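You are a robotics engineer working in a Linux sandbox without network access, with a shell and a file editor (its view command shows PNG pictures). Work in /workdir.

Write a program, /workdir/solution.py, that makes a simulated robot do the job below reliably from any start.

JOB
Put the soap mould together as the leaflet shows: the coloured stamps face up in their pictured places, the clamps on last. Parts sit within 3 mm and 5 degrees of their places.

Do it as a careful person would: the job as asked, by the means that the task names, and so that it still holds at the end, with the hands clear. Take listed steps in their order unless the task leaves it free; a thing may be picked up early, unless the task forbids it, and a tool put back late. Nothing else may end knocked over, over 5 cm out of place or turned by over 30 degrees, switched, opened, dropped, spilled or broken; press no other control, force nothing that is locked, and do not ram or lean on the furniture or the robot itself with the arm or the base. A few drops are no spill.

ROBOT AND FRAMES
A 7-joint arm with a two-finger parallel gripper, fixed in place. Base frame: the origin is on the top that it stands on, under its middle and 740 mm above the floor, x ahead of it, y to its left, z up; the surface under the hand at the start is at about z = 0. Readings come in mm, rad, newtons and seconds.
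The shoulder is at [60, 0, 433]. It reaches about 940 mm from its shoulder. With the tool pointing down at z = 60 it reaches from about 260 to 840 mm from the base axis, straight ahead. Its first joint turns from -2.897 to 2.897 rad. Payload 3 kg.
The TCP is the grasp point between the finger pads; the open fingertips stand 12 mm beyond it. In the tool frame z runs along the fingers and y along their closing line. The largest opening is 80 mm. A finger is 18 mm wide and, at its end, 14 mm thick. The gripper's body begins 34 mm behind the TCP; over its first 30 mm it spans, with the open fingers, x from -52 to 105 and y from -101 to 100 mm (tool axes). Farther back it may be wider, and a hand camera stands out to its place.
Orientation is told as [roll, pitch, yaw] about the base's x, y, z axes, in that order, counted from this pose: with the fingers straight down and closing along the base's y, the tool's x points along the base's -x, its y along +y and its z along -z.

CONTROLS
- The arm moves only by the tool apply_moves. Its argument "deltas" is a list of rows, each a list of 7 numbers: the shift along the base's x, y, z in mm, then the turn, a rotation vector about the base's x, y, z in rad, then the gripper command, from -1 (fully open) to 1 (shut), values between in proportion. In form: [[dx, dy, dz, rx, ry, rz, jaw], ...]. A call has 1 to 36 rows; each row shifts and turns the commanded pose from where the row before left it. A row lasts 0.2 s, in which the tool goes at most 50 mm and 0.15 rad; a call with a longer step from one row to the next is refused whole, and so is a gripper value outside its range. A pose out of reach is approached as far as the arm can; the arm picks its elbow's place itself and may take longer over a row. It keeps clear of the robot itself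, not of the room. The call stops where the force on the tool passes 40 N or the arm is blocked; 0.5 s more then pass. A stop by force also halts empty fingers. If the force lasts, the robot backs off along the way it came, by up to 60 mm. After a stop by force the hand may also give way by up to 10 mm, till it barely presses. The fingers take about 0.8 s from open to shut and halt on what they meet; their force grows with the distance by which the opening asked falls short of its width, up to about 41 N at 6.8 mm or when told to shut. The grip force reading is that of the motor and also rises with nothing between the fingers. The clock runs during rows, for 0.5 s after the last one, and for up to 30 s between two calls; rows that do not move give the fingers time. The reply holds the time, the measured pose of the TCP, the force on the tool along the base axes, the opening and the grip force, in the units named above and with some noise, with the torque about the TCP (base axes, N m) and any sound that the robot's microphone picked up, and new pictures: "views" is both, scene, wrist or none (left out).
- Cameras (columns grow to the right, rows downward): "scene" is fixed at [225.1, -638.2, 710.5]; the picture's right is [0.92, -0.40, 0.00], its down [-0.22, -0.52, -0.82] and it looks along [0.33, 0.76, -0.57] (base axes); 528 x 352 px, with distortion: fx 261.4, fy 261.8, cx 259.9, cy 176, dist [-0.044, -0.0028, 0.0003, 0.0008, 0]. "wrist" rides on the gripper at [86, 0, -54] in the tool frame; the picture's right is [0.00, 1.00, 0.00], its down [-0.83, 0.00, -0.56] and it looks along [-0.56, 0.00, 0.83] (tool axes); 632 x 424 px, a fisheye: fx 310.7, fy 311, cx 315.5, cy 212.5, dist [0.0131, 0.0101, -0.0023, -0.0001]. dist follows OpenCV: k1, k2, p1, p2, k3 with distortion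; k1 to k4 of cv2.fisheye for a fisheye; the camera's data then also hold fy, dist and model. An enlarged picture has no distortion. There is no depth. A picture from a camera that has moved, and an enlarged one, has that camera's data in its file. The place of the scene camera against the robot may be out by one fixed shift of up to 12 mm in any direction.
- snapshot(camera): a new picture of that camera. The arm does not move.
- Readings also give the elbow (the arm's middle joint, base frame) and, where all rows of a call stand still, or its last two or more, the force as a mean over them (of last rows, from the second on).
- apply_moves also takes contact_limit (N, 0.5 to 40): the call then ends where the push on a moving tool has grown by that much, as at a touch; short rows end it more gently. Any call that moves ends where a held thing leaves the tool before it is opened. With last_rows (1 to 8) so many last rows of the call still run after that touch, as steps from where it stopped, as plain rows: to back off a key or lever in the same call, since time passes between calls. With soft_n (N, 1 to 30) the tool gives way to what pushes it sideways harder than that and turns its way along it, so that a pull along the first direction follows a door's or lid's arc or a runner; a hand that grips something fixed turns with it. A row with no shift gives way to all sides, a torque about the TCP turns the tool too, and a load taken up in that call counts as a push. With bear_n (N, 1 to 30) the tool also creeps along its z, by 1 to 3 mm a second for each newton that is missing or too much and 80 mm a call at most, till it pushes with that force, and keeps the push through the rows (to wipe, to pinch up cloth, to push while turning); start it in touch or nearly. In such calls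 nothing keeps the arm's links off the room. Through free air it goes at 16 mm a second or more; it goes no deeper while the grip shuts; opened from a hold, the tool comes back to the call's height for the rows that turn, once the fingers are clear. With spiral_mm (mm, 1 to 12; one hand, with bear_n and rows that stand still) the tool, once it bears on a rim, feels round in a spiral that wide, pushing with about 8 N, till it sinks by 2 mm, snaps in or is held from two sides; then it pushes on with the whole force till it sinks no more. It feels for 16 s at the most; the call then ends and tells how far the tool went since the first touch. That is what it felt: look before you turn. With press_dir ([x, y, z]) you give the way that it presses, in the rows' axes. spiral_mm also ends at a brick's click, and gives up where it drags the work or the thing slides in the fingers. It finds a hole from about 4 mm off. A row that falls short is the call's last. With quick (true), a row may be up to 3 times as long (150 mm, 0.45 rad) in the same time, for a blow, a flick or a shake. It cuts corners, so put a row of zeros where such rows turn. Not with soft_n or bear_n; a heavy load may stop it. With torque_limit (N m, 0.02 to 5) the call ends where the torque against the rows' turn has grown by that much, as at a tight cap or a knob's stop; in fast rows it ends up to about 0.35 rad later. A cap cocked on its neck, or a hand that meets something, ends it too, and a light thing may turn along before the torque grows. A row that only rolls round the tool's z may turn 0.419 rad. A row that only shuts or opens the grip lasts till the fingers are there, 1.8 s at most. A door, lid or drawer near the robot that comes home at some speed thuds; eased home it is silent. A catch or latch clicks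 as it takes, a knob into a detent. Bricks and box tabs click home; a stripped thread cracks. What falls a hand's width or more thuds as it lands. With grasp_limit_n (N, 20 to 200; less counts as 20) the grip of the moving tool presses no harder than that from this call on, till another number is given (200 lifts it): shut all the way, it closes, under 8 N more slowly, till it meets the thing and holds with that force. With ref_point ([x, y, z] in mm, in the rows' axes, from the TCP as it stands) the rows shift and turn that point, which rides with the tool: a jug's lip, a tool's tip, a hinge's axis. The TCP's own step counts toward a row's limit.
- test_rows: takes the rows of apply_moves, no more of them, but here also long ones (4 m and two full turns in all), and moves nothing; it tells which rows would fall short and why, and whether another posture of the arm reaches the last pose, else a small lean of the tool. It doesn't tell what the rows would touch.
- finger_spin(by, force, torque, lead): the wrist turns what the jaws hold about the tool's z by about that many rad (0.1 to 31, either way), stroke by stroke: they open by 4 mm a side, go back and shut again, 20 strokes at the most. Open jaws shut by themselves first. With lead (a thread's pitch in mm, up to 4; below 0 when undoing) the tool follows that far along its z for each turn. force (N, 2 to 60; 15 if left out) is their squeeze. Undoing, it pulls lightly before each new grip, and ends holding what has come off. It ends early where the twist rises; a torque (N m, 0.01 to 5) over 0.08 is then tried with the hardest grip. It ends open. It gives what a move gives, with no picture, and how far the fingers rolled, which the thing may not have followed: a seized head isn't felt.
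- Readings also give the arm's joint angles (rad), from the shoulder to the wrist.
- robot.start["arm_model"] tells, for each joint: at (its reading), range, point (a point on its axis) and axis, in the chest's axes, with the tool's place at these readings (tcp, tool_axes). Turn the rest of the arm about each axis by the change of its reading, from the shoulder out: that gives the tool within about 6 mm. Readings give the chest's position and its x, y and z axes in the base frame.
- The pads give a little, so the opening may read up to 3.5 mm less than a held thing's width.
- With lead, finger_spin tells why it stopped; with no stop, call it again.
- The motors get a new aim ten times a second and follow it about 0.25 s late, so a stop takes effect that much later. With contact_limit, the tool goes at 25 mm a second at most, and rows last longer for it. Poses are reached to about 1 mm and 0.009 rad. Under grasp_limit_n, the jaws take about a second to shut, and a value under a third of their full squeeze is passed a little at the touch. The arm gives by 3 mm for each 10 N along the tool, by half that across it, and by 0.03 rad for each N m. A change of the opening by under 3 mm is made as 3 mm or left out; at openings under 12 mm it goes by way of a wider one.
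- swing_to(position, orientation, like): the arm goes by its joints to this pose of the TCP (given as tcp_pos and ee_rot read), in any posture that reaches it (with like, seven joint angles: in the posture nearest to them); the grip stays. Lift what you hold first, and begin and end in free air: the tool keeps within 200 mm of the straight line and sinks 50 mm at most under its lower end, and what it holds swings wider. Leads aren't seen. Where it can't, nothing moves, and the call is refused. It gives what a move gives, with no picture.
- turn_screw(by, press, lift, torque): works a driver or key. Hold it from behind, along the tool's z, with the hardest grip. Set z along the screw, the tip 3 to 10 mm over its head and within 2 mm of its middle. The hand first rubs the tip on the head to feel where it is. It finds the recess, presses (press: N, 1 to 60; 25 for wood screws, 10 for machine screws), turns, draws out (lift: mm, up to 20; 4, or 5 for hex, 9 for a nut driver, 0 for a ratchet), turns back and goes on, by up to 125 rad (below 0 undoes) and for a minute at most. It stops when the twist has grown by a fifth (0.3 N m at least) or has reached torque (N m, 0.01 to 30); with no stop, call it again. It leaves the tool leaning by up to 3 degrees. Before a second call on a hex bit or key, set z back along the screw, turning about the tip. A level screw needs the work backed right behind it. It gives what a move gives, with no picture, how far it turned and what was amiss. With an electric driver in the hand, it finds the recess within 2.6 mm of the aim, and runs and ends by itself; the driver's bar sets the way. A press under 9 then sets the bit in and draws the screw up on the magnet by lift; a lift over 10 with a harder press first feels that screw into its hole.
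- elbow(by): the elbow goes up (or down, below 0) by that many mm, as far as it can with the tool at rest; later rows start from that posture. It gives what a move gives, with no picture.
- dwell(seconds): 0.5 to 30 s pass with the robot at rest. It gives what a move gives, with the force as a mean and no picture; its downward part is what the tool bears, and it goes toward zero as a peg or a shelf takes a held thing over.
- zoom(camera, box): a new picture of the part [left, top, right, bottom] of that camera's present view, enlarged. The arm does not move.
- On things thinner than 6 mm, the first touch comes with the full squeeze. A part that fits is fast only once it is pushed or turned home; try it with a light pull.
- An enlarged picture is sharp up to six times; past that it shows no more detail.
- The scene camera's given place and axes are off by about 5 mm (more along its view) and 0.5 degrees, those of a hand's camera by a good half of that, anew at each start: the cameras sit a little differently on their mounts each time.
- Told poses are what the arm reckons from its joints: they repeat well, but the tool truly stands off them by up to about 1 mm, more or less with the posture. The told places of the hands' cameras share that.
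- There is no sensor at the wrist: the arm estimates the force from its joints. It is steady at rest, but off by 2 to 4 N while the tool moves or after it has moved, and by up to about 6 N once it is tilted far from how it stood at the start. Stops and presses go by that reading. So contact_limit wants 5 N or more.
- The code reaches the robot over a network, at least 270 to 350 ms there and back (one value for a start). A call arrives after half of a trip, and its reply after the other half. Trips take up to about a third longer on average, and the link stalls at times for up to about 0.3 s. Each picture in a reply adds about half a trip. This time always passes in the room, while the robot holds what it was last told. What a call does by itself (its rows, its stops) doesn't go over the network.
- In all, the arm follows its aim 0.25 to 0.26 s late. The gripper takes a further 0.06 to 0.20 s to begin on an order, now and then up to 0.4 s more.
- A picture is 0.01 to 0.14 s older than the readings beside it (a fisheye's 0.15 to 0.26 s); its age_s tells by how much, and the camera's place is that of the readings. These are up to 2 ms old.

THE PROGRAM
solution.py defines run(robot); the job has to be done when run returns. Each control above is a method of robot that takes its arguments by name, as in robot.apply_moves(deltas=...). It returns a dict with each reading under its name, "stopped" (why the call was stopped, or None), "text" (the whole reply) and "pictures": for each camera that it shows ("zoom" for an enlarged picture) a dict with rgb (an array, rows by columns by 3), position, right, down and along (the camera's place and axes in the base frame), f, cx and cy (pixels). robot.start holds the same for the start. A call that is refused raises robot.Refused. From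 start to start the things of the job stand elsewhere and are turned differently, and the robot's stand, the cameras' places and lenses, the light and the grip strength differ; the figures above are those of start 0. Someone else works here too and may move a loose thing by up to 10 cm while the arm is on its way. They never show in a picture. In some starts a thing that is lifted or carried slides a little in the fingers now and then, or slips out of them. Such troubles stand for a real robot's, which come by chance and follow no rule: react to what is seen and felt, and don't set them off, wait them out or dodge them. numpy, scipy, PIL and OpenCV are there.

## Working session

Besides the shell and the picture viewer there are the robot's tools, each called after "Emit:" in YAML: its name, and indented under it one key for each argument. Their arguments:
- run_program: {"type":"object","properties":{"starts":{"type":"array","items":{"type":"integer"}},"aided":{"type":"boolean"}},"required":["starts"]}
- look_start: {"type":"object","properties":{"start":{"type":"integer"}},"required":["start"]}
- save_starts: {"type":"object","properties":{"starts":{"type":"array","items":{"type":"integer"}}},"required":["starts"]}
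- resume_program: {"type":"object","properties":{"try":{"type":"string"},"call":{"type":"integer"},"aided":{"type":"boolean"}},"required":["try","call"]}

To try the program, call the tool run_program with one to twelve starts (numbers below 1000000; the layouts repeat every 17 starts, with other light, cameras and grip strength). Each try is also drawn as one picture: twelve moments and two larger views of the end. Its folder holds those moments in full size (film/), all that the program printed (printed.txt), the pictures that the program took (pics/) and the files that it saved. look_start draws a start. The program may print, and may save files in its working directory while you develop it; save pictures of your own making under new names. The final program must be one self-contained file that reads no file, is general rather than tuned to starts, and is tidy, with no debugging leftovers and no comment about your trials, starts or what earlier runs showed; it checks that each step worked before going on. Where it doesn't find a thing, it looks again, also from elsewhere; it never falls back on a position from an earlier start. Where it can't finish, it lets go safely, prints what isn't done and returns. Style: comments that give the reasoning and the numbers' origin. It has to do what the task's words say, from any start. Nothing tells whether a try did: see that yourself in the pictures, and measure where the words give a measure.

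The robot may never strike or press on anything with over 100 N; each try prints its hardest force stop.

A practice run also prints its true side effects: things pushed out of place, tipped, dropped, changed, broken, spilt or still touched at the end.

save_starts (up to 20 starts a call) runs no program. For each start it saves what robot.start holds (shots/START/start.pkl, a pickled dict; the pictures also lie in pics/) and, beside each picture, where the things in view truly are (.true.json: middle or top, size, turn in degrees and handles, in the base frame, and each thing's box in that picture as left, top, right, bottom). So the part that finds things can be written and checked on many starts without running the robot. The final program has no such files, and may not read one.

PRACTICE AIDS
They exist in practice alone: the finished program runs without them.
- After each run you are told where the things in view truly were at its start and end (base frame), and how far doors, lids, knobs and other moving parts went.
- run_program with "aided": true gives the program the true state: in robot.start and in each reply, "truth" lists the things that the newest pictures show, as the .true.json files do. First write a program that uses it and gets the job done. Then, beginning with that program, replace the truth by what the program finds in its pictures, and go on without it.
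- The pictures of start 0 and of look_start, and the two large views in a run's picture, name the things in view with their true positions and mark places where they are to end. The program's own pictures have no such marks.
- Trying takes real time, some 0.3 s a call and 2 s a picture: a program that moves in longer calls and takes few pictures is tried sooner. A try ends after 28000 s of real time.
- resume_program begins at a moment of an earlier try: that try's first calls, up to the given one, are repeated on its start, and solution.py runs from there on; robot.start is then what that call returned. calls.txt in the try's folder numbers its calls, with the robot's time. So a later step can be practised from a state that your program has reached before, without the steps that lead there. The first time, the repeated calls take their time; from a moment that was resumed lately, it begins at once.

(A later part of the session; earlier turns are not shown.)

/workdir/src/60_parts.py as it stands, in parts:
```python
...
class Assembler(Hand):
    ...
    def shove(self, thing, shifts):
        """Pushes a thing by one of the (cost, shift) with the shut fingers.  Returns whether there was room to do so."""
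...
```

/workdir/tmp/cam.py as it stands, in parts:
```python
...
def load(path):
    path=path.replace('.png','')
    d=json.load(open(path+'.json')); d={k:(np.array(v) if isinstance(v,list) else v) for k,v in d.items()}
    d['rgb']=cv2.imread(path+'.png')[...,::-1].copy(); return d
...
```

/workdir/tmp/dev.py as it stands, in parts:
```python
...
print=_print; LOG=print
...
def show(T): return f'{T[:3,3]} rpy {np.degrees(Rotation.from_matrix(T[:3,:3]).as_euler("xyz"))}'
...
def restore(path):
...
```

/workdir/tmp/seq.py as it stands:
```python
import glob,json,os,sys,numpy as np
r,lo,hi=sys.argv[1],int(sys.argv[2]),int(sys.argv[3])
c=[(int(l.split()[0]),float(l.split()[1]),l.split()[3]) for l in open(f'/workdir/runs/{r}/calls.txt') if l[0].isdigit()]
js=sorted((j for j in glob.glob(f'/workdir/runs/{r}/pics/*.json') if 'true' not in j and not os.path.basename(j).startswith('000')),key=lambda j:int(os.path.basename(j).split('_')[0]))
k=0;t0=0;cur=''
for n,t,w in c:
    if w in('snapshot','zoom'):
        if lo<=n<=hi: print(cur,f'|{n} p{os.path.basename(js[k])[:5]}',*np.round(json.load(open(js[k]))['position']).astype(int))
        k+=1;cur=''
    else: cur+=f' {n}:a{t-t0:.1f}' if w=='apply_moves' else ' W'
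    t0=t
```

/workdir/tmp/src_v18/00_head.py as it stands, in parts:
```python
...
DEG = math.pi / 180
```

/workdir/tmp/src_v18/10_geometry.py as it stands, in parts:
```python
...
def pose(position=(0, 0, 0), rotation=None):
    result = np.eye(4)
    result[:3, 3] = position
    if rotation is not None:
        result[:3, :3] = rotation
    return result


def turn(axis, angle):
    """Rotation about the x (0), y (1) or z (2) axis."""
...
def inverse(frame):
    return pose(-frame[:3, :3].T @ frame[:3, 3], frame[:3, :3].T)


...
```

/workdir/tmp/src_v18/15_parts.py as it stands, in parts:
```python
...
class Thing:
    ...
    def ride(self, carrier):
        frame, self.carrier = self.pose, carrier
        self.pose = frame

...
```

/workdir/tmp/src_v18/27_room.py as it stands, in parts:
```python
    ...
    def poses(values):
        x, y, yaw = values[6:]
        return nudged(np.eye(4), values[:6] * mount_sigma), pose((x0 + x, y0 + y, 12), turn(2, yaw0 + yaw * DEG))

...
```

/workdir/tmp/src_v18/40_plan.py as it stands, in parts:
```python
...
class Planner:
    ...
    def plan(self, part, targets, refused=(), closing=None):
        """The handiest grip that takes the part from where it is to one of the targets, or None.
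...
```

```bash
cd /workdir && sed -n 285,465p src/60_parts.py; cat src/50_work.py; cat tmp/dev.py tmp/live.py build.sh src/90_job.py
```

```text
        """Finds the part in the fingers, where it may have slid or turned between the pads.

        Only its edges count, since its colour is lost in the hand's shadow.
        """
        held, others = self.held, self.room.without(self.held)
        across = abs(held.local[1, :3]) > .7

        def trial(shift, sink, pivot, reach):
            thing = Thing(held.kind, self.arm.pose @ pose((shift, 0, sink), turn(1, pivot * DEG)) @ held.local, held.colour)
            unknown = Unknown(thing, 'local', np.r_[np.where(across, .7, reach * .6), np.where(across, reach / 100, .008)])
            probes = fit([thing], [view], [unknown], others, [r for r in (5, 2, 1) if r <= reach])
            return agreement(thing, probes), thing

        DUMP('held', self, view)
        score, best = trial(0, 0, 0, 2)
        LOG(f'  held {score:.2f}', TW(held.pose, best.pose))
        if doubt or score < .72:
            # Another hold has to be possible, and the further it is from the last, the better it has to explain the picture.
            for shift, sink, pivot in itertools.product((0, -7, 7, -15, 15), (0, 6), (0, -8, 8, -20, 20)):
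                other, thing = trial(shift, sink, pivot, 5)
                change = twist_between(held.pose, thing.pose)
                other -= .03 + .007 * np.linalg.norm(change[:3]) + .2 * np.linalg.norm(change[3:])
                if other > score and lowest(thing.hull) > -3 and thing.boxes.gap(boxes_of(others), 0) > -3:
                    score, best = other, thing
            LOG(f'  held again {score:.2f}', TW(held.pose, best.pose))
        held.pose = best.pose
        TRUE(self, held)
        return score

    def measure(self, holder, view, reaches):
        """Fits the base (or a rest) and all that is seated on it to one picture, and returns each one's agreement."""
        filled = [place for place in self.places if place.part and place.holder is holder]
        seated = [place.part for place in filled]
        unknowns = [Unknown(holder, 'local', [reaches[0] / 2, reaches[0] / 2, .7, .002, .002, reaches[0] / 400])]
        unknowns[0].prior = pose([*holder.pose[:2, 3], holder.shape.size[2] / 2], turn(2, yaw_of(holder.pose)))
        for place in filled:
            place.part.local = place.tried.seat
            unknowns.append(Unknown(place.part, 'local', [.3, .3, .15, .004, .001, .003]))
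        probes = fit([holder] + seated, [view], unknowns, self.room.without(holder, *seated), reaches)
        SAVE(view, probes)
        return {thing: agreement(thing, probes) for thing in [holder] + seated}

    def locate(self, holder, view):
        """Whether the view shows the holder about where it was.  A poor fit may have taken a groove for an edge, and is tried from beside."""
        before, best = holder.pose, (.42, holder.pose)
        for x, y in ((0, 0), (0, 6), (0, -6), (6, 0), (-6, 0)):
            holder.pose = nudged(before, [x, y, 0, 0, 0, 0])
            scores = [score for score in self.measure(holder, view, (6, 3, 1.5)).values() if score] or [0]
            best = max(best, ((scores[0] + np.mean(scores)) / 2, holder.pose), key=lambda trial: trial[0])
            if best[0] > .55:
                break
        holder.pose = best[1]
        LOG(f'  locate {best[0]:.2f}', x, y, TW(before, holder.pose))
        return best[1] is not before

    def find_base(self):
        room, base = self.room, self.base
        views = [self.look_at(apply(base.pose, base.shape.corners()), 380, twists) for twists in ((0, 180), (90, -90))]
        things = room.things
        room.things = [thing for thing in things if thing is not base and thing.carrier is not base]
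        room.scan(views, base.pose[:3, 3], 300, FAMILIES[1:2])
        LOG('  found base', room.all('base') and TW(base.pose, room.all('base')[0].pose))
        found = (room.all('base') + [base])[0].pose
        # If its label is hidden, the base may seem turned about the mould's middle; a push does not turn it so far.
        base.pose = found if found[:3, 0] @ base.pose[:3, 0] > 0 else found @ pose((0, 2 * MOULD_Y, 0), turn(2, math.pi))
        room.things = things
        for view in views:
            self.locate(base, view)

    @staticmethod
    def misfit(part, target):
        """How far the part's lower corners stand above, and beside, where they belong."""
        meant = apply(target.pose, part.shape.corners())
        off = (apply(part.pose, part.shape.corners()) - meant)[meant[:, 2] < target.pose[2, 3]]
        return off[:, 2].max(), np.linalg.norm(off[:, :2], axis=1).max()

    # ------------------------------------------------------------ putting

    def way_to(self, target, slacks=(1.5, 0)):
        """The way by which the held part is brought to the target, to be let go higher by one of the slacks; or None."""
        obstacles = self.planner.obstacles(self.held)
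        return next(filter(None, (self.planner.bring(self.held, self.grip, target, obstacles, slack) for slack in slacks)), None)

    def bring(self, target):
        """Carries the held part down to just over the target, checking both on the way."""
        part, slacks = self.held, (1.5, 0) if target.place or target.stroke else (5, 1.5, 0)
        way = self.way_to(target, slacks)
        if not way:
            raise Trouble(f'the {part.name} cannot be brought there in this grip')
        self.travel(way.poses[-1], way.joints)
        view = self.look()
        if self.measure_held(view) < .45 and target.place:
            raise Trouble(f'the {part.name} has shifted in the fingers')
        self.grip = Grip(inverse(part.local), self.grip.width, self.grip.bite)
        if target.place and not self.locate(target.place.holder, view):
            if target.place.holder is self.base:         # a plank on its way into a rest may fill the camera's view
                self.find_base()
            raise Trouble(f'the {target.place.holder.name} is not where it was')
        way = self.way_to(target, slacks)
        if not way:
            raise Trouble(f'the {part.name} has slid too far in the fingers')
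        self.descend(way)

    def lower(self, tool):
        """Goes down till the held part stands on the table, which it should do at this pose.

        If the fingertips would get there about as soon, they stay 4 mm up and the part drops the rest.
        """
        tips = lowest(finger_boxes(self.arm.width).at(tool))
        if not self.arm.move(shifted(tool, [0, 0, 4 - tips if tips < 4 else 3]), step=2.5, contact_limit=TOUCH) and tips >= 4:
            self.feel_down(shifted(tool, [0, 0, -10]))
        self.check()

    def insert(self, target, sway, along, across):
        """One try at lowering the held part past the rims of its place.  Where it catches, it is lifted again."""
        part, place, arm = self.held, target.place, self.arm

        def tool(height, along=0, across=0):
            return shifted(nudged(target.pose, [along, across, 0, 0, 0, 0]) @ inverse(part.local), [0, 0, height])

        def lies_under(height, doubt=False):
            view = self.look()
            self.measure_held(view, doubt)
            self.measure(place.holder, view, (3, 1.5, .9))
            above, beside = self.misfit(part, target)
            LOG(f'  try {sway, along, across} above {above:.1f}/{height:.1f} beside {beside:.1f}', TW(target.pose, part.pose), arm.reply['stopped'] and 'stop', arm.reply['ft_force'])
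            return above < height and beside < 3

        self.settle_on(tool(place.rims[0] + HOVER))
        lies_under(np.inf, doubt=sway > TRIES[0][0])
        if np.linalg.norm(twist_between(self.grip.tool, inverse(part.local))[3:]) > 7 * DEG:
            raise Trouble(f'the {part.name} has turned in the fingers')
        self.settle_on(tool(place.rims[0] + 4))
        for rim in place.rims:
            end = max(rim - PECK, place.drop)
            if not arm.move(tool(rim + 1.5), step=2.5, contact_limit=TOUCH):
                self.feel_down(tool(end, along, across), sway, part.shape.size[0] / 2)
            self.check()
            if not lies_under(max((rim + end) / 2, 1.8)):
                break
        else:
            if end == place.drop:
                return True
            arm.move(tool(place.drop), step=2.5, contact_limit=TOUCH)
            self.check()
            if lies_under(place.drop + 4):
                return True
        self.check(arm.move(shifted(arm.aim, [0, 0, max(2, tool(place.rims[0] + 3)[2, 3] - arm.aim[2, 3])]), step=8))
        return False

    def let_go(self):
        part = self.held
        part.ride(None)
        self.held, part.free = None, True
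        self.arm.set_opening(self.grip.width + 2 * ROOM_TO_LEAVE)

    def put(self, target):
        """Brings the held part to the target and opens the fingers there."""
        part = self.held
        self.bring(target)
        if target.place:
            target.place.tried = target
            if not any(self.insert(target, *manner) for manner in (TRIES if target.place.holder is self.base else SLOT_TRIES)):
                target.place.tried = None
                target.place.balks += 1
                raise Trouble(f'the {part.name} does not go in')
        else:
            self.lower(target.pose @ inverse(part.local))
        self.let_go()
        part.pose = pose([*part.pose[:2, 3], target.pose[2, 3]], target.pose[:3, :3])

    def seat(self, target):
        """Puts the held part into its place in the mould, and makes sure that it sits there."""
        part, place = self.held, target.place
        try:
            self.put(target)
        finally:
            # What slips out right over its place may fall into it.
            if not self.held and np.linalg.norm((part.pose - target.pose)[:2, 3]) < 20:
                place.tried = target
        self.check(self.arm.move(shifted(self.arm.aim, [0, 0, self.way.poses[1][2, 3] - self.arm.aim[2, 3]]), step=9))


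# ---------------------------------------------------------------- the hand and its eye

TOUCH = 9.0            # N: above the force reading's own wander, and too little to harm anything
PUSH = 20.0            # N: twice what the base weighs
SINK = .3              # mm a row while feeling for a touch
HOVER = 7.0            # mm between a held part and its seat's rim while both are measured
SURE = .45             # the least share of its edges that a part shows from close by


class Trouble(Exception):
    """A step did not work out; the part is tried afresh."""


class Hand:
    """Looks, travels and keeps track of what the fingers hold."""

    def __init__(self, robot):
        self.robot, self.arm = robot, Arm(robot)
        self.camera, self.room = Camera(), Room()
        mount = inverse(self.arm.pose) @ View(robot.start['pictures']['wrist'], self.camera).told
        self.planner = Planner(self.arm.model, self.room, mount)
        self.held, self.grip = None, None
        self.way = None                  # the way out, while the hand is down among the things
        self.clues = []                  # (kind, colour, where to look) for things that were lost from sight
        self.held_at = None              # where the held part was last known to be in the fingers

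    def _view(self, picture):
        # The fingers are drawn a little large, but not towards each other, where a held part's edges are.
        return View(picture, self.camera, (finger_boxes(self.arm.width + 7).grown(2) + HAND_BODY).at(self.arm.pose))

    def look(self):
        return self._view(NOTE(self.robot.snapshot(camera='wrist'))['pictures']['wrist'])

    def enlarge(self, view, points):
        """An enlarged picture of the part of the view that holds these points, by six times at most."""
        height, width = view.rgb.shape[:2]
        pixels = view.project(points)
        half = np.clip(np.ptp(pixels, axis=0).max() / 2 + 14, width / 12, height / 2 - 1)
        middle = np.clip((pixels.min(0) + pixels.max(0)) / 2, half, np.array([width, height]) - half)
        box = [int(value) for value in (*(middle - half), *(middle + half))]
        return self._view(self.robot.zoom(camera='wrist', box=box)['pictures']['zoom'])

    def look_at(self, points, height, twists=(0, 180, 90, -90), aside=0):
        vantage = self.planner.vantage(points, height, twists, aside)
        if not vantage:
            raise Trouble('no place to look from')
        self.travel(*vantage)
        return self.look()

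    def body(self):
        hand = hand_boxes(self.arm.width)
        return hand + self.held.shape.hull.at(self.held.local) if self.held else hand

    def travel(self, target, joints):
        """Swings to a pose in free air: directly, or else by way of higher ones."""
        arm = self.arm

        def aloft(tool):
            radius, bearing = polar(tool[:3, 3])
            high = pose(from_polar(np.clip(radius, 400, 600), bearing, 420), tool[:3, :3])
            return high, arm.model.solve(high)

        self.withdraw()
        obstacles = self.planner.obstacles_aloft(self.held)
        # The robot refuses a long swing out of a cramped or flipped posture, but takes it in short parts.
        # Those keep to the way that was checked, so they need less room.
        for stride, floor, margin in ((7, 95, 12), (.5, 95, 12), (.5, 20, 5)):
            here, there = aloft(arm.pose), aloft(target)
            halfway = aloft(arm.model.forward((arm.joints + joints) / 2)[0])
            for via in ([], [halfway], [there], [here], [here, halfway, there]):
                stops = via + [(target, joints)]
                postures = [arm.joints] + [posture for _, posture in stops]
                if all(posture is not None for posture in postures) and all(
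                        self.planner.swing_is_clear(a, b, self.body(), obstacles, floor, margin) for a, b in zip(postures, postures[1:])):
                    with contextlib.suppress(self.robot.Refused):
                        for stop in stops:
                            self.check(arm.swing(*stop, stride))
                        return
                    LOG('  refused', stride, arm.joints, stop[1], arm.pose[:3, 3], stop[0][:3, 3])
            up = shifted(arm.aim, [0, 0, max(0, 300 - arm.aim[2, 3])])
            out = pose([*aloft(up)[0][:2, 3], up[2, 3]], up[:3, :3])
            for path in ([up, out], [out]):
                steps = [step for a, b in zip([arm.aim] + path, path) for step in between(a, b, 20)]
                if all(self.body().at(step).gap(obstacles, 6) > 5 for step in steps):
                    arm.move(*path)
                    self.check()
                    break
        raise Trouble('no clear way')

    def check(self, stopped=None):
        """Raises the trouble, if the last move was stopped or has lost what the fingers held."""
        part, here = self.held, self.arm.pose[:3, 3]
        if part and self.arm.width < self.grip.width - min(4, self.grip.width / 2):
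            self.held = None
            self.forget(part)
            if np.linalg.norm((here - self.held_at)[:2]) > 150:
                self.clues += [(part.kind, part.colour, spot) for spot in (self.held_at, (self.held_at + here) / 2)]
            self.arm.set_opening(self.grip.width + 2 * ROOM_TO_LEAVE)
            raise Trouble(f'the {part.name} slipped out')
        self.held_at = here
        if stopped:
            raise Trouble(stopped)

    def forget(self, part):
        self.clues.append((part.kind, part.colour, part.pose[:3, 3]))
        part.ride(None)
        self.room.things, self.room.forgotten = self.room.without(part), self.room.forgotten[-5:] + [part]

    def descend(self, way):
        """Comes down a way from free air to its last corner, ready to stop at anything unforeseen."""
        self.way = way
        stopped = self.arm.move(*way.poses[:0:-1], step=14, contact_limit=PUSH)
        if stopped:
            self.room.unseen += Boxes(self.arm.pose[:3, 3], np.eye(3), [30, 30, 100])
        self.check(stopped)

    def withdraw(self):
        """Goes straight up from wherever the hand is, and on along the way out."""
        way, self.way = self.way, None
        if way:
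            rise = way.poses[1][2, 3] - self.arm.aim[2, 3]
            if rise > 1:
                self.check(self.arm.move(shifted(self.arm.aim, [0, 0, rise]), step=9))
            self.check(self.arm.move(*[stop for stop in way.poses[2:] if stop[2, 3] > self.arm.aim[2, 3] - 8]))

    def settle_on(self, target):
        """The arm ignores turns under half a degree, so it comes to the pose from a wider turn and from above."""
        aside = pose(target[:3, 3] + [0, 0, 4], turn(2, 1.5 * DEG) @ target[:3, :3])
        self.check(self.arm.move(aside, aside, target, target, step=12))

    def feel_down(self, tool, sway=.65, lever=np.inf):
        """Sinks slowly to the pose, circling about it, till something bears.  Returns why it was stopped, or None.

        The arm ignores steps under 1 mm: only with a step sideways does it sink by less, and so touch softly.
        Wider circles, and turns that move the end of a lever as much, find a groove that is not quite where it was seen.
        """
        heights = np.arange(self.arm.aim[2, 3] - tool[2, 3], 0, -SINK)
        angles = np.arange(len(heights)) * 2 * math.asin(min(.6 / sway, .9))
        circles = [pose(tool[:3, 3] + [sway * math.cos(angle), sway * math.sin(angle), height],
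                        turn(2, sway / lever * math.sin(.6 * angle)) @ tool[:3, :3]) for angle, height in zip(angles, heights)]
        stopped = self.arm.follow(circles + [tool], contact_limit=TOUCH)
        self.check()
        return stopped
import glob,json,sys,time,pickle,os
exec(compile(''.join(open(f).read() for f in sorted(glob.glob('/workdir/src/*.py'))),'/workdir/tmp/all.py','exec'))
open('/workdir/tmp/all.py','w').write(''.join(open(f).read() for f in sorted(glob.glob('/workdir/src/*.py'))))
print=_print; LOG=print
np.set_printoptions(precision=2,suppress=True,linewidth=170)
def loadpic(path):
    path=path.replace('.png','')
    d=json.load(open(path+'.json')); d={k:(np.array(v) if isinstance(v,list) else v) for k,v in d.items()}
    d['rgb']=cv2.imread(path+'.png')[...,::-1].copy(); return d
def draw(view,probes,k=1):
    im=cv2.resize(view.rgb,None,fx=k,fy=k,interpolation=cv2.INTER_CUBIC)
    for p in probes:
        if p.view is view:
            for q,a in zip(view.project(apply(p.thing.pose,p.points)),p.agreed):
                cv2.circle(im,tuple(int(round(((x+.5)*k-.5)*8)) for x in q),8,(0,255,0) if a>.25 else (255,0,0),-1,cv2.LINE_AA,3)
    return im
def savemont(ims,cols,path='/workdir/tmp/a.png'):
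    H=max(a.shape[0] for a in ims); W=max(a.shape[1] for a in ims)
    ims=[cv2.copyMakeBorder(a,0,H-a.shape[0],0,W-a.shape[1],0) for a in ims]
    while len(ims)%cols: ims.append(ims[0]*0)
    cv2.imwrite(path,np.vstack([np.hstack(ims[i:i+cols]) for i in range(0,len(ims),cols)])[...,::-1])
def show(T): return f'{T[:3,3]} rpy {np.degrees(Rotation.from_matrix(T[:3,:3]).as_euler("xyz"))}'
CT=pose([86,0,-54],np.array([[0,1,0],[-.8272,0,-.5619],[-.5619,0,.8272]]).T)
def mkview(f,cam,w=80):
    v=View(loadpic(f),cam); v.screen=(finger_boxes(w).grown(2)+HAND_BODY).at(v.told@inverse(CT)); return v
def dims(things,views,U,others=(),reach=1.8,pix=False):
    "joint linear solve for plane offsets (symmetric in x)"
    probes=[]
    for t in things:
        bl=boxes_of(o for o in (*things,*others) if o is not t)
        probes+=[p for p in (EdgeProbe(t,v,bl,reach) for v in views) if p.count]
    idx={id(u.owner):6*n for n,u in enumerate(U)}; N=6*len(U); keys={}; ent=[]; r0=0; rows=[]
    for p in probes:
        w=apply(p.thing.pose,p.points); b=np.zeros((p.count,N)); v=p.view
        for o,f,s in((p.thing,p.thing.pose,1),(v.camera,v.frame,-1),(v,v.told@v.error,-1)):
            if id(o) in idx: b[:,idx[id(o)]:idx[id(o)]+6]=s*p.jacobian(f,w)
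        rows.append(b); sl=p.slope@p.thing.pose[:3,:3]; E=p.thing.shape.edge_ends[p.edge]
        for i in range(p.count):
            for k in range(3):
                if E[i,0,k]==E[i,1,k]:
                    c=E[i,0,k]; sg=np.sign(c) if k==0 else 1
                    ent.append((r0+i,keys.setdefault((p.thing.kind,'xyz'[k],round(c*sg,2)),len(keys)),sl[i,k]*sg))
            if pix and v.lens.get('model'):
                for k in range(2): ent.append((r0+i,keys.setdefault(('pix','uv'[k],0),len(keys)),p.normal[i,k]))
        r0+=p.count
    J=np.zeros((r0,N+len(keys))); J[:,:N]=np.concatenate(rows)
    for r,c,v in ent: J[r,N+c]+=v
    off,st=(np.concatenate(x) for x in zip(*(p.peaks() for p in probes)))
    sc=np.concatenate([p.scale for p in probes]); sh=np.concatenate([p.share for p in probes]); nz=np.hypot(.35,.12*sc)
    K=np.r_[np.concatenate([u.sigma for u in U])**-2.,np.ones(len(keys))*2]; x=np.zeros(J.shape[1])
    dr=np.r_[np.concatenate([twist_between(u.prior,u.value) for u in U]),np.zeros(len(keys))]
    for g in np.geomspace(reach/1.5,.15,15):
        bel=st*np.exp(-.5*((off-(J@x)[:,None])/np.hypot(g*sc,nz)[:,None])**2); b=bel.argmax(1)[:,None]
        w=np.take_along_axis(bel,b,1)[:,0]*sh/nz**2; tg=np.take_along_axis(off,b,1)[:,0]
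        x=np.linalg.solve(J.T@(w[:,None]*J)+np.diag(K),J.T@(w*tg)-K*dr)
    last=None
    for k in sorted(keys):
        if k[:2]!=last: print('\n',*k[:2],end=': '); last=k[:2]
        print(f'{k[2]}>{k[2]+x[N+keys[k]]:.2f}',end=' ')
    print()
    return x[:N].reshape(-1,6)
def survey(n):
    out,tr,st=pickle.load(open(sorted(glob.glob(f'/workdir/runs/*_start{n}/survey.pkl'))[0],'rb'))
    cam=Camera(); vs=[]
    for o in out:
        v=View(o,cam); v.screen=(finger_boxes(80).grown(3)+HAND_BODY).at(v.told@inverse(CT)); vs.append(v)
    return vs,tr,st
def survey2(n):
    out,tr,st=pickle.load(open(sorted(glob.glob(f'/workdir/runs/*_start{n}/survey2.pkl'))[-1],'rb'))
    cam=Camera(); vs=[]
    for o in out:
        v=View(o,cam); v.screen=(finger_boxes(80).grown(3)+HAND_BODY).at(v.told@inverse(CT)); vs.append(v)
    return vs,tr,st
def tri(obs):
    from scipy.optimize import least_squares
    r=least_squares(lambda p:np.concatenate([v.project(p)-np.array(q) for v,q in obs]),[200,0,50]); return r.x,abs(r.fun).max()
def truth_things(tr):
    out=[]
    for t in tr:
        nm=t['name']; T=pose(t['centre'],turn(2,t['yaw']*DEG)); col=None
        if 'stamp' in nm: k='stamp'; col=nm.split()[0]; T[2,3]=5.5; T=T@pose((0,0,0),turn(2,90*DEG))
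        elif 'base' in nm: k='base'
        elif 'rest' in nm: k='long rest' if t['size'][1]>200 else 'short rest'
        elif 'leaflet' in nm:
            if 'leaflet' not in SHAPES: continue
            k='leaflet'; T=pose(t['centre'][:2]+[0],T[:3,:3])@pose((0,-96.5,0))@LEAFLET_LEAN
        elif nm in('long divider','short divider'): k=nm
        else: k=nm.split()[-1]
        if k not in SHAPES: continue
        if t.get('tilt',0)>45 and k!='stamp': T=T@pose((0,0,0),turn(0,90*DEG))
        if not any(o.kind==k and np.linalg.norm(o.pose[:3,3]-T[:3,3])<8 for o in out): out.append(Thing(k,T,col))
    return out
def restore(path):
    import types
    s=pickle.load(open(path if path.endswith('.pkl') else path+'.pkl','rb')); a=Assembler.__new__(Assembler)
    a.camera=Camera(); a.camera.offset=s['offset']; a.camera.table=s['table']; a.room=Room(); a.room.outline=s['outline']; a.room.walls=Boxes(**s['walls'])
    a.arm=types.SimpleNamespace(pose=s['pose'],aim=s['pose'],width=s['width'],joints=s['joints'],model=Kinematics(s['start']))
    a.planner=Planner(a.arm.model,a.room,s['mount']); a.held=None; a.way=None; a.clues=[]; a.misses=0; a.tag=s['tag']
    T=a.room.things=[Thing(k,p,c) for k,c,p,_ in s['things']]
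    if not a.room.all('base') and s['tag']!='survey':
        head,n=path.replace('.pkl','').rsplit('/d',1)
        for e in range(int(n),0,-1):
            b=[t for t in pickle.load(open(f'{head}/d{e}.pkl','rb'))['things'] if t[0]=='base']
            if b: T.append(Thing('base',b[0][2])); break
    a.base=(a.room.all('base') or [None])[0]
    a.steps=leaflet_steps(a.base); a.places=[p for st in a.steps for p in st]
    for t,(_,_,_,c) in zip(T,s['things']):
        if c: t.ride(a.base if c=='base' else a.arm)
        if c=='arm': a.held=t
    for p,i in zip(a.places,s['places']): p.part=T[i] if i>=0 else None; p.tried=p.part and min(targets_in(p),key=lambda t:astray(p.part,t))
    a.grip=None
    if s['grip']: a.grip=Grip.__new__(Grip); vars(a.grip).update(s['grip'])
    return a,[View({**l,'rgb':cv2.imdecode(l['rgb'],1)},a.camera,Boxes(**b)) for l,b in s['views']]
SAVE=DUMP=TRUE=lambda *a,**k:None
# live(robot,'RUN/dN') -> an Assembler in the dumped state, for resume_program jobs
def live(robot,path):
    s=pickle.load(open('/workdir/runs/'+path+'.pkl','rb')); robot.start={**s['start'],**robot.start}
    a=Assembler(robot); a.camera.offset=s['offset']; a.camera.table=s['table']; a.room.outline=s['outline']; a.room.walls=Boxes(**s['walls'])
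    T=a.room.things=[Thing(k,p,c) for k,c,p,_ in s['things']]
    if not a.room.all('base'):
        head,n=path.rsplit('/d',1)
        for e in range(int(n),0,-1):
            b=[t for t in pickle.load(open(f'/workdir/runs/{head}/d{e}.pkl','rb'))['things'] if t[0]=='base']
            if b: T.append(Thing('base',b[0][2])); break
    k=T.index(a.room.all('base')[0]); a.base.pose=T[k].pose; T[k]=a.base
    if s['places'][0]>=0 and astray(T[s['places'][0]],min(targets_in(a.places[0]),key=lambda t:astray(T[s['places'][0]],t)))>20: a.base.pose=a.base.pose@pose((0,2*MOULD_Y,0),turn(2,math.pi))
    for t,(_,_,_,c) in zip(T,s['things']):
        if c: t.ride(a.base if c=='base' else a.arm)
        if c=='arm': a.held=t; a.arm.opening=0; a.held_at=a.arm.pose[:3,3]
    for p,i in zip(a.places,s['places']): p.part=T[i] if i>=0 else None; p.tried=p.part and min(targets_in(p),key=lambda t:astray(p.part,t))
    if s['grip']: a.grip=Grip.__new__(Grip); vars(a.grip).update(s['grip'])
    if not a.held: a.arm.opening=a.arm.width
    if 'aim' in s: a.arm.aim=s['aim']; a.way=s['way'] and Way(**s['way'])
    return a
def live_any(robot,paths):
    return live(robot,min(paths,key=lambda p:np.linalg.norm(pickle.load(open('/workdir/runs/'+p+'.pkl','rb'))['pose'][:3,3]-robot.start['tcp_pos'])))
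def go_on(a):
    done=[k for k,st in enumerate(a.steps) if all(p.part for p in st)]
    ok=all(a.work_through(a.places[:a.places.index(st[-1])+1]) for st in a.steps[done[-1] if done else 0:])
    a.release(); print('done',ok,[p.name for p in a.places if not p.part])
#!/bin/sh
# concatenates the sources; an optional argument replaces the job module (for experiments)
cd /workdir
if [ -n "$1" ]; then cat $(ls src/*.py | grep -v 90_) "$1" > solution.py; else cat src/*.py > solution.py; fi


def run(robot):
    assembler = Assembler(robot)
    try:
        done = assembler.assemble()
    finally:
        assembler.release()
    missing = [place.name for place in assembler.places if not place.part]
    print('The mould is together.' if done else 'Not done: ' + ', '.join(missing or ['the last check of the mould']))
```

```bash
cd /workdir && cat src/15_parts.py; cat src/95_debug.py; for d in runs/*; do s=${d##*start}; s=${s%%_*}; n=$(ls $d/d*.pkl 2>/dev/null | wc -l); if [ "$n" -gt 0 ] && { [ $((s%17)) = 0 ] || [ $((s%17)) = 3 ]; }; then echo $d $((s%17)) $n; fi; done 2>/dev/null | tail -20
```

```text
# ---------------------------------------------------------------- the parts
# Sizes were measured in enlarged pictures.  A part's x runs along its length,
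# and its z is up when it sits in the mould.

THROUGH = (-999, 999)
THIN = 8.0                 # the dividers are thinner than this, all else is thicker
PLAY = 0.4                 # every groove is this much wider than its part, on each side
MOULD_Y = 3.5              # the mould's middle lies behind the base's, away from the label
COLUMN, ROW = 56.0, 38.0   # pockets stand at x = 0 and +-COLUMN, y = +-ROW
SIDE_Y, END_X, CLAMP_X = 80.0, 88.0, 109.0
POCKET_DEPTH, GROOVE_DEPTH = 3.0, 8.0
SIDE_NOTCH, CLAMP_NOTCH = 10.0, 12.0


def slot(middle, width):
    return middle - width / 2 - PLAY, middle + width / 2 + PLAY


def rectangle(x0, x1, y0, y1, z):
    corners = [(x0, y0, z), (x1, y0, z), (x1, y1, z), (x0, y1, z)]
    return list(zip(corners, corners[1:] + corners[:1]))


def rest_shape(kind, length):
    return Shape((100, length, 20), [THROUGH + slot(y, w) + (SLOT_FLOOR - 10, 99) for y, w in SLOTS[kind]], 0.8)


# The rests' slots run along x: (y, thickness of the part that fits).
SLOTS = {'long rest': ((-96, 12), (-48, 12), (0, 4), (48, 12), (96, 12)),
         'short rest': ((-63, 4), (-21, 4), (21, 12), (63, 12))}
SLOT_FLOOR, SLOT_DEPTH = 6.0, 14.0
REST_OF = {'side': 'long rest', 'clamp': 'long rest', 'long divider': 'long rest', 'end': 'short rest', 'short divider': 'short rest'}
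LABEL = (-50, 50, -104.5, -91.5)
SHAPES = {
    'base': Shape((280, 217, 24),
                  [slot(x, 36.4) + slot(MOULD_Y + y, 56.4) + (12 - POCKET_DEPTH, 99)
                   for x in (-COLUMN, 0, COLUMN) for y in (-ROW, ROW)]
                  + [slot(0, 254) + slot(MOULD_Y + y, 12) + (12 - GROOVE_DEPTH, 99) for y in (-SIDE_Y, SIDE_Y)],
                  0.0, rectangle(*LABEL, 12)),
    'stamp': Shape((56, 36, 11), (), 0.5),      # +x points to the top of its motif
    # The grooves of sides and ends are in the +y face, which looks into the mould.
    'side': Shape((254, 12, 54),
                  [slot(s * END_X, 12) + (1 - PLAY, 99) + THROUGH for s in (-1, 1)]
                  + [slot(s * COLUMN / 2, 4) + (2 - PLAY, 99) + THROUGH for s in (-1, 1)]
                  + [slot(s * CLAMP_X, 12) + THROUGH + (27 - SIDE_NOTCH, 99) for s in (-1, 1)], 0.8),
    'end': Shape((158, 12, 46), [slot(0, 4) + (2 - PLAY, 99) + THROUGH], 0.8),
    'long divider': Shape((172, 4, 46), [slot(s * COLUMN / 2, 4) + THROUGH + (-PLAY, 99) for s in (-1, 1)], 0.8),
    'short divider': Shape((156, 4, 46), [slot(0, 4) + THROUGH + (-99, PLAY)], 0.8),
    'clamp': Shape((208, 12, 28), [slot(s * SIDE_Y, 12) + THROUGH + (-99, CLAMP_NOTCH - 14) for s in (-1, 1)], 0.8),
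    'long rest': rest_shape('long rest', 228),
    'short rest': rest_shape('short rest', 162),
    'leaflet': Shape((420, 1, 303)),
}
# The leaflet's sheet against the middle of its foot line: it leans back by 31 degrees.
LEAFLET_LEAN = pose((0, 78, 131), turn(0, -31 * DEG))
# Its prop comes down 193 mm behind that line; the room between the two is drawn filled.
SHAPES['leaflet'].boxes += Boxes.spanning((-215, 215, 50, 200, 0, 75), (-215, 215, 120, 200, 0, 190)).at(inverse(LEAFLET_LEAN))
MATERIAL_OF = {'base': 'wood', 'side': 'wood', 'end': 'wood', 'clamp': 'dark', 'long divider': 'white',
               'short divider': 'white', 'long rest': 'rest', 'short rest': 'rest', 'leaflet': 'white'}


class Thing:
    """Something in the room whose pose is known or supposed.  It may ride on the base or the arm."""

    def __init__(self, kind, frame, colour=None, free=False):
        self.kind, self.colour = kind, colour
        self.free = free                         # whether it is not known to stand on the table or in a slot
        self.carrier, self.local = None, frame
        self.shape = SHAPES[kind]
        self.material = colour or MATERIAL_OF[kind]
        self.score = 1.0                         # how well the pictures bear it out

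    @property
    def pose(self):
        return self.local if self.carrier is None else self.carrier.pose @ self.local

    @pose.setter
    def pose(self, frame):
        self.local = frame if self.carrier is None else inverse(self.carrier.pose) @ frame

    def ride(self, carrier):
        frame, self.carrier = self.pose, carrier
        self.pose = frame

    @property
    def name(self):
        return f'{self.colour} {self.kind}' if self.colour else self.kind

    @property
    def boxes(self):
        return self.shape.boxes.at(self.pose)

    @property
    def hull(self):
        return self.shape.hull.at(self.pose)


def boxes_of(things):
    return sum((thing.boxes for thing in things), Boxes())


# For each kind: the heights over its seat at which it passes a rim, and the height at which it is let go to slide home.
# A side sticks once it is tipped by 6 degrees.  An end or divider would tip it so if it were held 1 mm off
# under 3 mm up, or if it fell askew from over 8 mm.  Under 5 mm the fingers round a clamp would meet the mould's end.
RIMS = {'stamp': ((POCKET_DEPTH,), -.5), 'side': ((GROOVE_DEPTH,), .5), 'end': ((46,), 6), 'long divider': ((46,), 6),
        'short divider': ((46, 23), 6), 'clamp': ((SIDE_NOTCH + CLAMP_NOTCH, CLAMP_NOTCH), 5)}
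WAYS_UP = (turn(1, -math.pi / 2), turn(0, math.pi / 2), np.eye(3))      # these bring a part's x, y or z upward
# The stamps' motifs as strokes: (width, points as x + yj).  They are a rose, a daisy, a pear, a sprig, lavender and waves.
MOTIFS = {'pink': [(5.5, np.array([10.5 - 2.7j, 10.5 + 2.7j]) * 1j ** (k / 3)) for k in range(1, 12, 2)]
                  + [(3.7, np.array([5 - 1.8j, 5 + 1.8j]) * 1j ** (k + .5)) for k in range(4)],
          'orange': [(7, [0, 0])] + [(2.4, np.array([6j, 13j]) * 1j ** (k / 3.5)) for k in range(14)],
          'yellow': [(23, [-6, -6]), (15.5, [0, 4.5]), (5, [15.5 - 3.5j, 19 - 9.5j])],
          'green': [(7, [14, 20.5]), (1.8, [-21, 11])]
                   + [(5.5, [x + 3.5j * s, x + 4.5 + 10.5j * s]) for x in (-14, -4, 6) for s in (-1, 1)],
          'purple': [(12, [-1, 16]), (2, [-22, 0])],
          'blue': [(3, np.array([1.5 + 13j, -2 + 5j, 2 - 5j, -1.5 - 13j]) + x) for x in (-12, 0, 12)]}
EITHER_WAY = ('pink', 'orange', 'blue')                                 # these motifs look the same after half a turn


class Place:
    """Where a part fits into a holder, with the seats (in the holder's frame) that it may take there."""

    def __init__(self, holder, kind, seats, colour=None, rims=None):
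        self.holder, self.kind, self.seats, self.colour = holder, kind, seats, colour
        self.rims, self.drop = rims or RIMS[kind]
        self.name = f'{colour} {kind}' if colour else kind
        self.part = None
        self.eased = False                       # whether a part was set down for it, to get a better grip
        self.tried = None                        # the target at which a part is, or may be
        self.nudges = self.balks = 0             # how often a part was righted here, and how often one did not go in


def leaflet_steps(base):
    """The places in the leaflet's order, step by step.  Seen from the label, +x is right and +y is back."""
    def place(kind, x, y, bottom, yaws, colour=None):
        seats = [pose((x, MOULD_Y + y, 12 + bottom + SHAPES[kind].size[2] / 2), turn(2, yaw * DEG)) for yaw in yaws]
        if kind == 'end':                        # its groove runs right through, so either edge may be up
            seats.append(seats[0] @ pose(rotation=turn(1, math.pi)))
        return Place(base, kind, seats, colour)

    stamps = [[place('stamp', x, y, -POCKET_DEPTH, [90, -90] if colour in EITHER_WAY else [90], colour)
               for x, colour in zip((-COLUMN, 0, COLUMN), colours)]
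              for y, colours in ((ROW, ('pink', 'orange', 'yellow')), (-ROW, ('green', 'purple', 'blue')))]
    return stamps + [
        [place('side', 0, s * SIDE_Y, -GROOVE_DEPTH, [90 + s * 90]) for s in (1, -1)],
        [place('end', s * END_X, 0, 0, [s * 90]) for s in (-1, 1)],
        [place('long divider', 0, 0, 0, [0, 180])],
        [place('short divider', s * COLUMN / 2, 0, 0, [90, -90]) for s in (-1, 1)],
        [place('clamp', s * CLAMP_X, 0, 46 - SIDE_NOTCH - CLAMP_NOTCH, [90, -90]) for s in (-1, 1)]]


# ---------------------------------------------------------------- the hand
# Outline in the tool frame (z along the fingers), from the data sheet and
# from enlarged scene pictures of the hand.

CAMERA_BOX = Boxes([93, 0, -66], turn(1, -34.2 * DEG), [14.5, 15, 14.5])
HAND_BODY = (Boxes.spanning((-21, 21, -101, 101, -48, -34), (-32, 32, -104, 104, -128, -48),
                            (-55, -29, -19, 19, -86, -46), (-46, 46, -94, 46, -200, -113), (-45, 45, -45, 45, -295, -200))
             + Boxes([56, 0, -83], turn(1, -23 * DEG), [28, 8, 7]))


def finger_boxes(opening):
    """Pads (18 x 15 mm) and the outward cranks above them."""
    y = opening / 2
    return Boxes.spanning(*[(-x, x, s * (y + y0), s * (y + y1), z0, z1) for s in (-1, 1)
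                            for x, y0, y1, z0, z1 in ((9, 0, 15, -7, 12), (9.5, 6, 21, -16, -7),
                                                      (10.5, 10, 27, -34, -16))])


def column(x, radius, bottom, top):
    """Six crossed boxes make a round column on the x axis."""
    return Boxes([[x, 0, (bottom + top) / 2]] * 6, [turn(2, k * 30 * DEG) for k in range(6)],
                 [[radius, radius * math.tan(15 * DEG), (top - bottom) / 2]] * 6)


PLATE = (-200, 146, -130, 215)             # it carries the robot, and overhangs the table from 64 mm up
UNDER_PLATE = Boxes.spanning(PLATE + THROUGH)
# The plate with its pole and its pedestal, and the robot's foot, as wide as the arm keeps off it.
ROBOT = (Boxes.spanning(PLATE + (64, 100), (-195, -135, 142, 202, 100, 1000))
         + column(0, 110, -20, 64) + column(60, 91, 100, 440))



np.set_printoptions(precision=1,suppress=True,linewidth=170)
_L=[]; VERBOSE=0
def LOG(*a):
    _L.append(' '.join(str(x) for x in a)); open('log.txt','a').write(_L[-1]+'\n')
_print=print
def print(*a):
    LOG('!!',*a); _print(str(' '.join(map(str,a)))[:110])
def TW(a,b): return twist_between(a,b)*[1,1,1,57.3,57.3,57.3]
_N=[0]
def SAVE(view,probes,k=1.5):
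    im=cv2.resize(view.rgb,None,fx=k,fy=k,interpolation=cv2.INTER_CUBIC)
    for p in probes:
        if p.view is view:
            for q,a in zip(view.project(apply(p.thing.pose,p.points)),p.agreed):
                cv2.circle(im,tuple(int(round(((x+.5)*k-.5)*8)) for x in q),8,(0,255,0) if a>.25 else (255,0,0),-1,cv2.LINE_AA,3)
    _N[0]+=1; cv2.imwrite(f'm{_N[0]}.jpg',im[...,::-1]); _L and open('log.txt','a').write(f'[m{_N[0]}]')
import pickle
_D=[0]
def DUMP(tag,a,*views):
    T=a.room.things; _D[0]+=1
    pickle.dump(dict(tag=tag,things=[(t.kind,t.colour,t.pose,None if t.carrier is None else 'base' if t.carrier is a.base else 'arm') for t in T],
        places=[T.index(p.part) if p.part in T else -1 for p in a.places],offset=a.camera.offset,table=a.camera.table,pose=a.arm.pose,aim=a.arm.aim,way=a.way and vars(a.way),width=a.arm.width,
        joints=a.arm.joints,grip=a.grip and dict(vars(a.grip)),outline=a.room.outline,walls=vars(a.room.walls),start={k:v for k,v in a.robot.start.items() if k!='pictures'},mount=a.planner.mount,
        views=[({**v.lens,'rgb':cv2.imencode('.png',v.rgb)[1]},vars(v.screen)) for v in views]),open(f'd{_D[0]}.pkl','wb'))
    open('log.txt','a').write(f'[d{_D[0]}]')
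_T=[None]
def NOTE(r):
    if r.get('truth') and r.get('pictures'): _T[0]=r['truth']
    if 'thud' in r.get('text','') or r.get('sound'): LOG('  SOUND',r.get('sound'),r['t'])
    if r.get('stopped') and 'as much as was asked' not in r['stopped']: LOG('  STOP',r['stopped'][:90],np.array(r['tcp_pos']))
    return r
def TRUE(a,part):
    c=[t for t in _T[0] or [] if part.name.split()[0] in t['name'].replace('mould ','').replace('dark ','') or part.kind in t['name'] and not part.colour]
    if c:
        t=min(c,key=lambda t:np.linalg.norm(t['centre']-part.pose[:3,3])); d=(t['centre']-part.pose[:3,3])@part.pose[:3,:3]
        LOG('    true-est',d,f"tilt {t.get('tilt',0)} est {np.degrees(np.arccos(min(1,abs(part.pose[2,2])))):.1f}")
runs/021_start68 0 18
runs/022_start85 0 37
runs/023_start102 0 115
runs/024_start105 3 129
runs/034_start119 0 158
runs/036_start122 3 138
runs/040_start122 3 1
runs/042_start139 3 136
runs/043_start136 0 118
runs/044_start153 0 142
runs/044_start156 3 144
runs/045_start170 0 122
runs/045_start173 3 77
runs/046_start173 3 15
runs/047_start1003 0 161
runs/053_start1020 0 135
runs/053_start1023 3 213
runs/061_start156 3 62
runs/062_start1040 3 166
runs/065_start1057 3 106
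```

```bash
cd /workdir && cat > tmp/t1.py <<'E'
exec(open('/workdir/tmp/dev.py').read())
R='runs/053_start1020'
for n in range(135,60,-1):
    s=pickle.load(open(f'{R}/d{n}.pkl','rb'))
    if s['tag']=='audit' and sum(i>=0 for i in s['places'])==13: break
print(n)
a,v=restore(f'{R}/d{n}')
for t in a.room.things: print(t.name,show(t.pose))
pl=[p for p in a.places if p.kind=='side']; p=min(pl,key=lambda p:p.part.pose[0,3]); target=p.tried
foot=pose([*target.pose[:2,3],16],target.pose[:3,:3])
for lean in (3,6,9):
    part=p.part; part.ride(None); part.pose=foot@pose(rotation=turn(0,lean*DEG))@inverse(foot)@target.pose
    t=time.time(); plan=a.planner.plan(part,[target]); print(lean,show(part.pose),plan and (plan.cost,show(part.pose@plan.grip.tool)),time.time()-t)
    sh=target.pose[:3,1]*8
    t=time.time(); r=a.planner.shove(part,[(0,sh)]); print('shove',r and (show(r[0].poses[0]),show(r[1])),time.time()-t)
E
timeout 100 python3 tmp/t1.py; sed -n 468,488p runs/078_start221/calls.txt | cut -c1-260; python3 tmp/seq.py 078_start221 440 486 | tail -30
```

```text
117
base [283.2  200.62  11.98] rpy [  0.     0.13 -89.93]
leaflet [631.55 231.08 132.91] rpy [-30.22   0.1  -89.76]
long rest [370.14 534.17  10.01] rpy [ 0.19 -0.13 98.15]
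clamp [524.84 484.99  13.3 ] rpy [-0.23 -0.18 86.83]
clamp [182.43 459.3   14.76] rpy [   0.26    0.18 -102.45]
pink stamp [324.82 256.18  26.52] rpy [  -0.1     0.   -179.93]
orange stamp [324.88 200.66  26.45] rpy [ 0.1  -0.    0.09]
yellow stamp [325.31 144.45  26.27] rpy [ 0.14 -0.01  0.07]
green stamp [248.75 256.31  26.55] rpy [ 0.11 -0.    0.07]
purple stamp [248.92 200.67  26.44] rpy [ 0.13 -0.01  0.07]
blue stamp [248.96 144.85  26.31] rpy [  -0.11    0.01 -179.95]
side [366.58 200.61  43.03] rpy [-0.1  -0.13 90.01]
side [206.38 200.45  43.15] rpy [  0.19   0.12 -90.  ]
end [286.51 288.54  47.19] rpy [  -0.24    0.   -179.97]
end [286.78 112.35  46.78] rpy [ 0.3  -0.    0.11]
long divider [286.29 200.98  47.07] rpy [ -0.07   0.13 -89.9 ]
short divider [286.62 228.64  47.05] rpy [ 0.34 -0.    0.03]
short divider [286.75 172.67  46.92] rpy [ 0.15 -0.    0.23]
3 [205.28 200.46  42.94] rpy [  3.     0.13 -89.93] None 7.845053434371948
shove ('[178.28 200.43  79.97] rpy [-165.      0.   -179.93]', '[194.28 200.45  79.97] rpy [-165.      0.   -179.93]') 0.5883097648620605
6 [203.87 200.46  42.83] rpy [  6.     0.13 -89.93] None 5.64885950088501
shove ('[176.87 200.43  80.06] rpy [-165.      0.   -179.93]', '[192.87 200.45  80.06] rpy [-165.      0.   -179.93]') 0.6082968711853027
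9 [202.47 200.46  42.65] rpy [  9.     0.13 -89.93] None 4.749678373336792
shove ('[172.47 200.43  80.01] rpy [-165.      0.   -179.93]', '[188.47 200.44  80.01] rpy [-165.      0.   -179.93]') 0.5941677093505859
468 1021.8 s snapshot
469 1023.7 s apply_moves
470 1024.7 s apply_moves
471 1031.8 s apply_moves
472 1032.1 s snapshot
473 1034.4 s apply_moves
474 1041.4 s apply_moves
475 1041.7 s snapshot
476 1043.6 s apply_moves
477 1043.9 s snapshot
478 1045.8 s apply_moves
479 1048.2 s apply_moves
480 1048.4 s snapshot
481 1050.3 s apply_moves
482 1057.0 s swing_to
483 1057.2 s snapshot
484 1063.1 s swing_to
485 1063.4 s snapshot
486 1071.3 s apply_moves
487 1076.8 s swing_to
488 1077.1 s snapshot
 438:a1.9 439:a1.0 440:a7.0 |441 p492_w 179 228 155
 442:a2.2 443:a7.0 |444 p495_w 178 228 131
 445:a1.9 |446 p497_w 178 228 122
 447:a1.9 448:a2.4 |449 p501_w 179 228 190
 450:a1.5 451:a2.2 W |453 p505_w 436 -97 248
 W |455 p507_w 406 -215 248
 W 457:a5.1 |458 p510_w 456 8 142
 459:a2.0 460:a2.8 461:a1.8 462:a2.0 463:a1.6 W |465 p517_w 451 213 230
 466:a4.6 467:a1.8 |468 p520_w 395 172 168
 469:a1.9 470:a1.0 471:a7.1 |472 p525_w 395 172 154
 473:a2.3 474:a7.0 |475 p528_w 395 173 130
 476:a1.9 |477 p530_w 396 173 122
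 478:a1.9 479:a2.4 |480 p533_w 395 173 190
 481:a1.9 W |483 p536_w 236 332 272
 W |485 p538_w 422 150 272
```

```bash
cd /workdir && cat > tmp/t2.py <<'E'
exec(open('/workdir/tmp/dev.py').read())
R='runs/065_start1057'
for n in range(20,106):
    s=pickle.load(open(f'{R}/d{n}.pkl','rb'))
    if s['tag']=='audit' and sum(i>=0 for i in s['places'])==8: break
print(n)
a,v=restore(f'{R}/d{n}')
for t in a.room.things: print(t.name,show(t.pose))
E
timeout 100 python3 tmp/t2.py; cat runs/078_start224/printed.txt | head -30; ls runs/078_start224; grep -n "borrow\|stroke" runs/065_start1057/log.txt | head
```

```text
105
base [269.54 247.17  11.48] rpy [ -0.1    0.03 -92.05]
leaflet [585.9  325.59 132.39] rpy [-30.03   0.25 -89.7 ]
end [ 549.63 -125.37    6.43] rpy [ 89.44   0.22 177.74]
short divider [350.38 -35.16  30.  ] rpy [-0.69 -0.   89.66]
clamp [248.31 567.39  19.58] rpy [-0.36  0.01 89.31]
clamp [ -6.24 369.74  13.78] rpy [ 0.24 -0.13 -1.52]
short rest [413.65 -35.32  10.75] rpy [  0.11   0.35 -90.1 ]
short divider [392.44 -35.41  30.26] rpy [  0.5   -0.07 -90.3 ]
end [ 58.27 513.26  21.36] rpy [-0.29 -0.07 89.7 ]
long rest [296.85 565.95  10.29] rpy [  0.08   0.29 -90.72]
long divider [296.59 566.08  28.86] rpy [  0.07  -0.08 -90.66]
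pink stamp [312.91 301.28  25.89] rpy [ 0.04  0.09 -2.02]
orange stamp [311.08 245.81  25.91] rpy [-0.    0.1  -2.06]
yellow stamp [308.98 189.83  25.86] rpy [ 0.02  0.1  -2.06]
green stamp [237.13 304.27  26.  ] rpy [-0.04  0.09 -2.06]
purple stamp [235.48 248.48  25.98] rpy [ 0.02  0.1  -2.05]
blue stamp [233.28 192.61  25.96] rpy [ -0.02  -0.09 177.93]
side [356.86 245.02  61.97] rpy [-0.65  0.08 88.33]
making room: the end slipped out
yellow stamp: the yellow stamp is not under the hand
Not done: end, end, long divider, short divider, short divider, clamp, clamp
calls.txt
film
film.png
pics
printed.txt
solution.py
5:  borrow end -6.0 [-20.   0.  21.] [112.2 306.9  26. ] [ -0. -10.   0.] [ 48.  -10.1   0. ]
16:  borrow end -6.6 [-10.   0.  21.] [112.  307.1  26. ] [ -0. -10.   0.] [ 48.  -10.1   0. ]
22:  stroke [111.6 316.7  44.8] [0.7, -1.7, 3.2] None
23:  stroke [111.3 306.7  45.5] [1.3, -1.1, 2.4] None
24:  stroke [158.1 305.9  45.4] [-8.5, -2.7, 2.5] None
```

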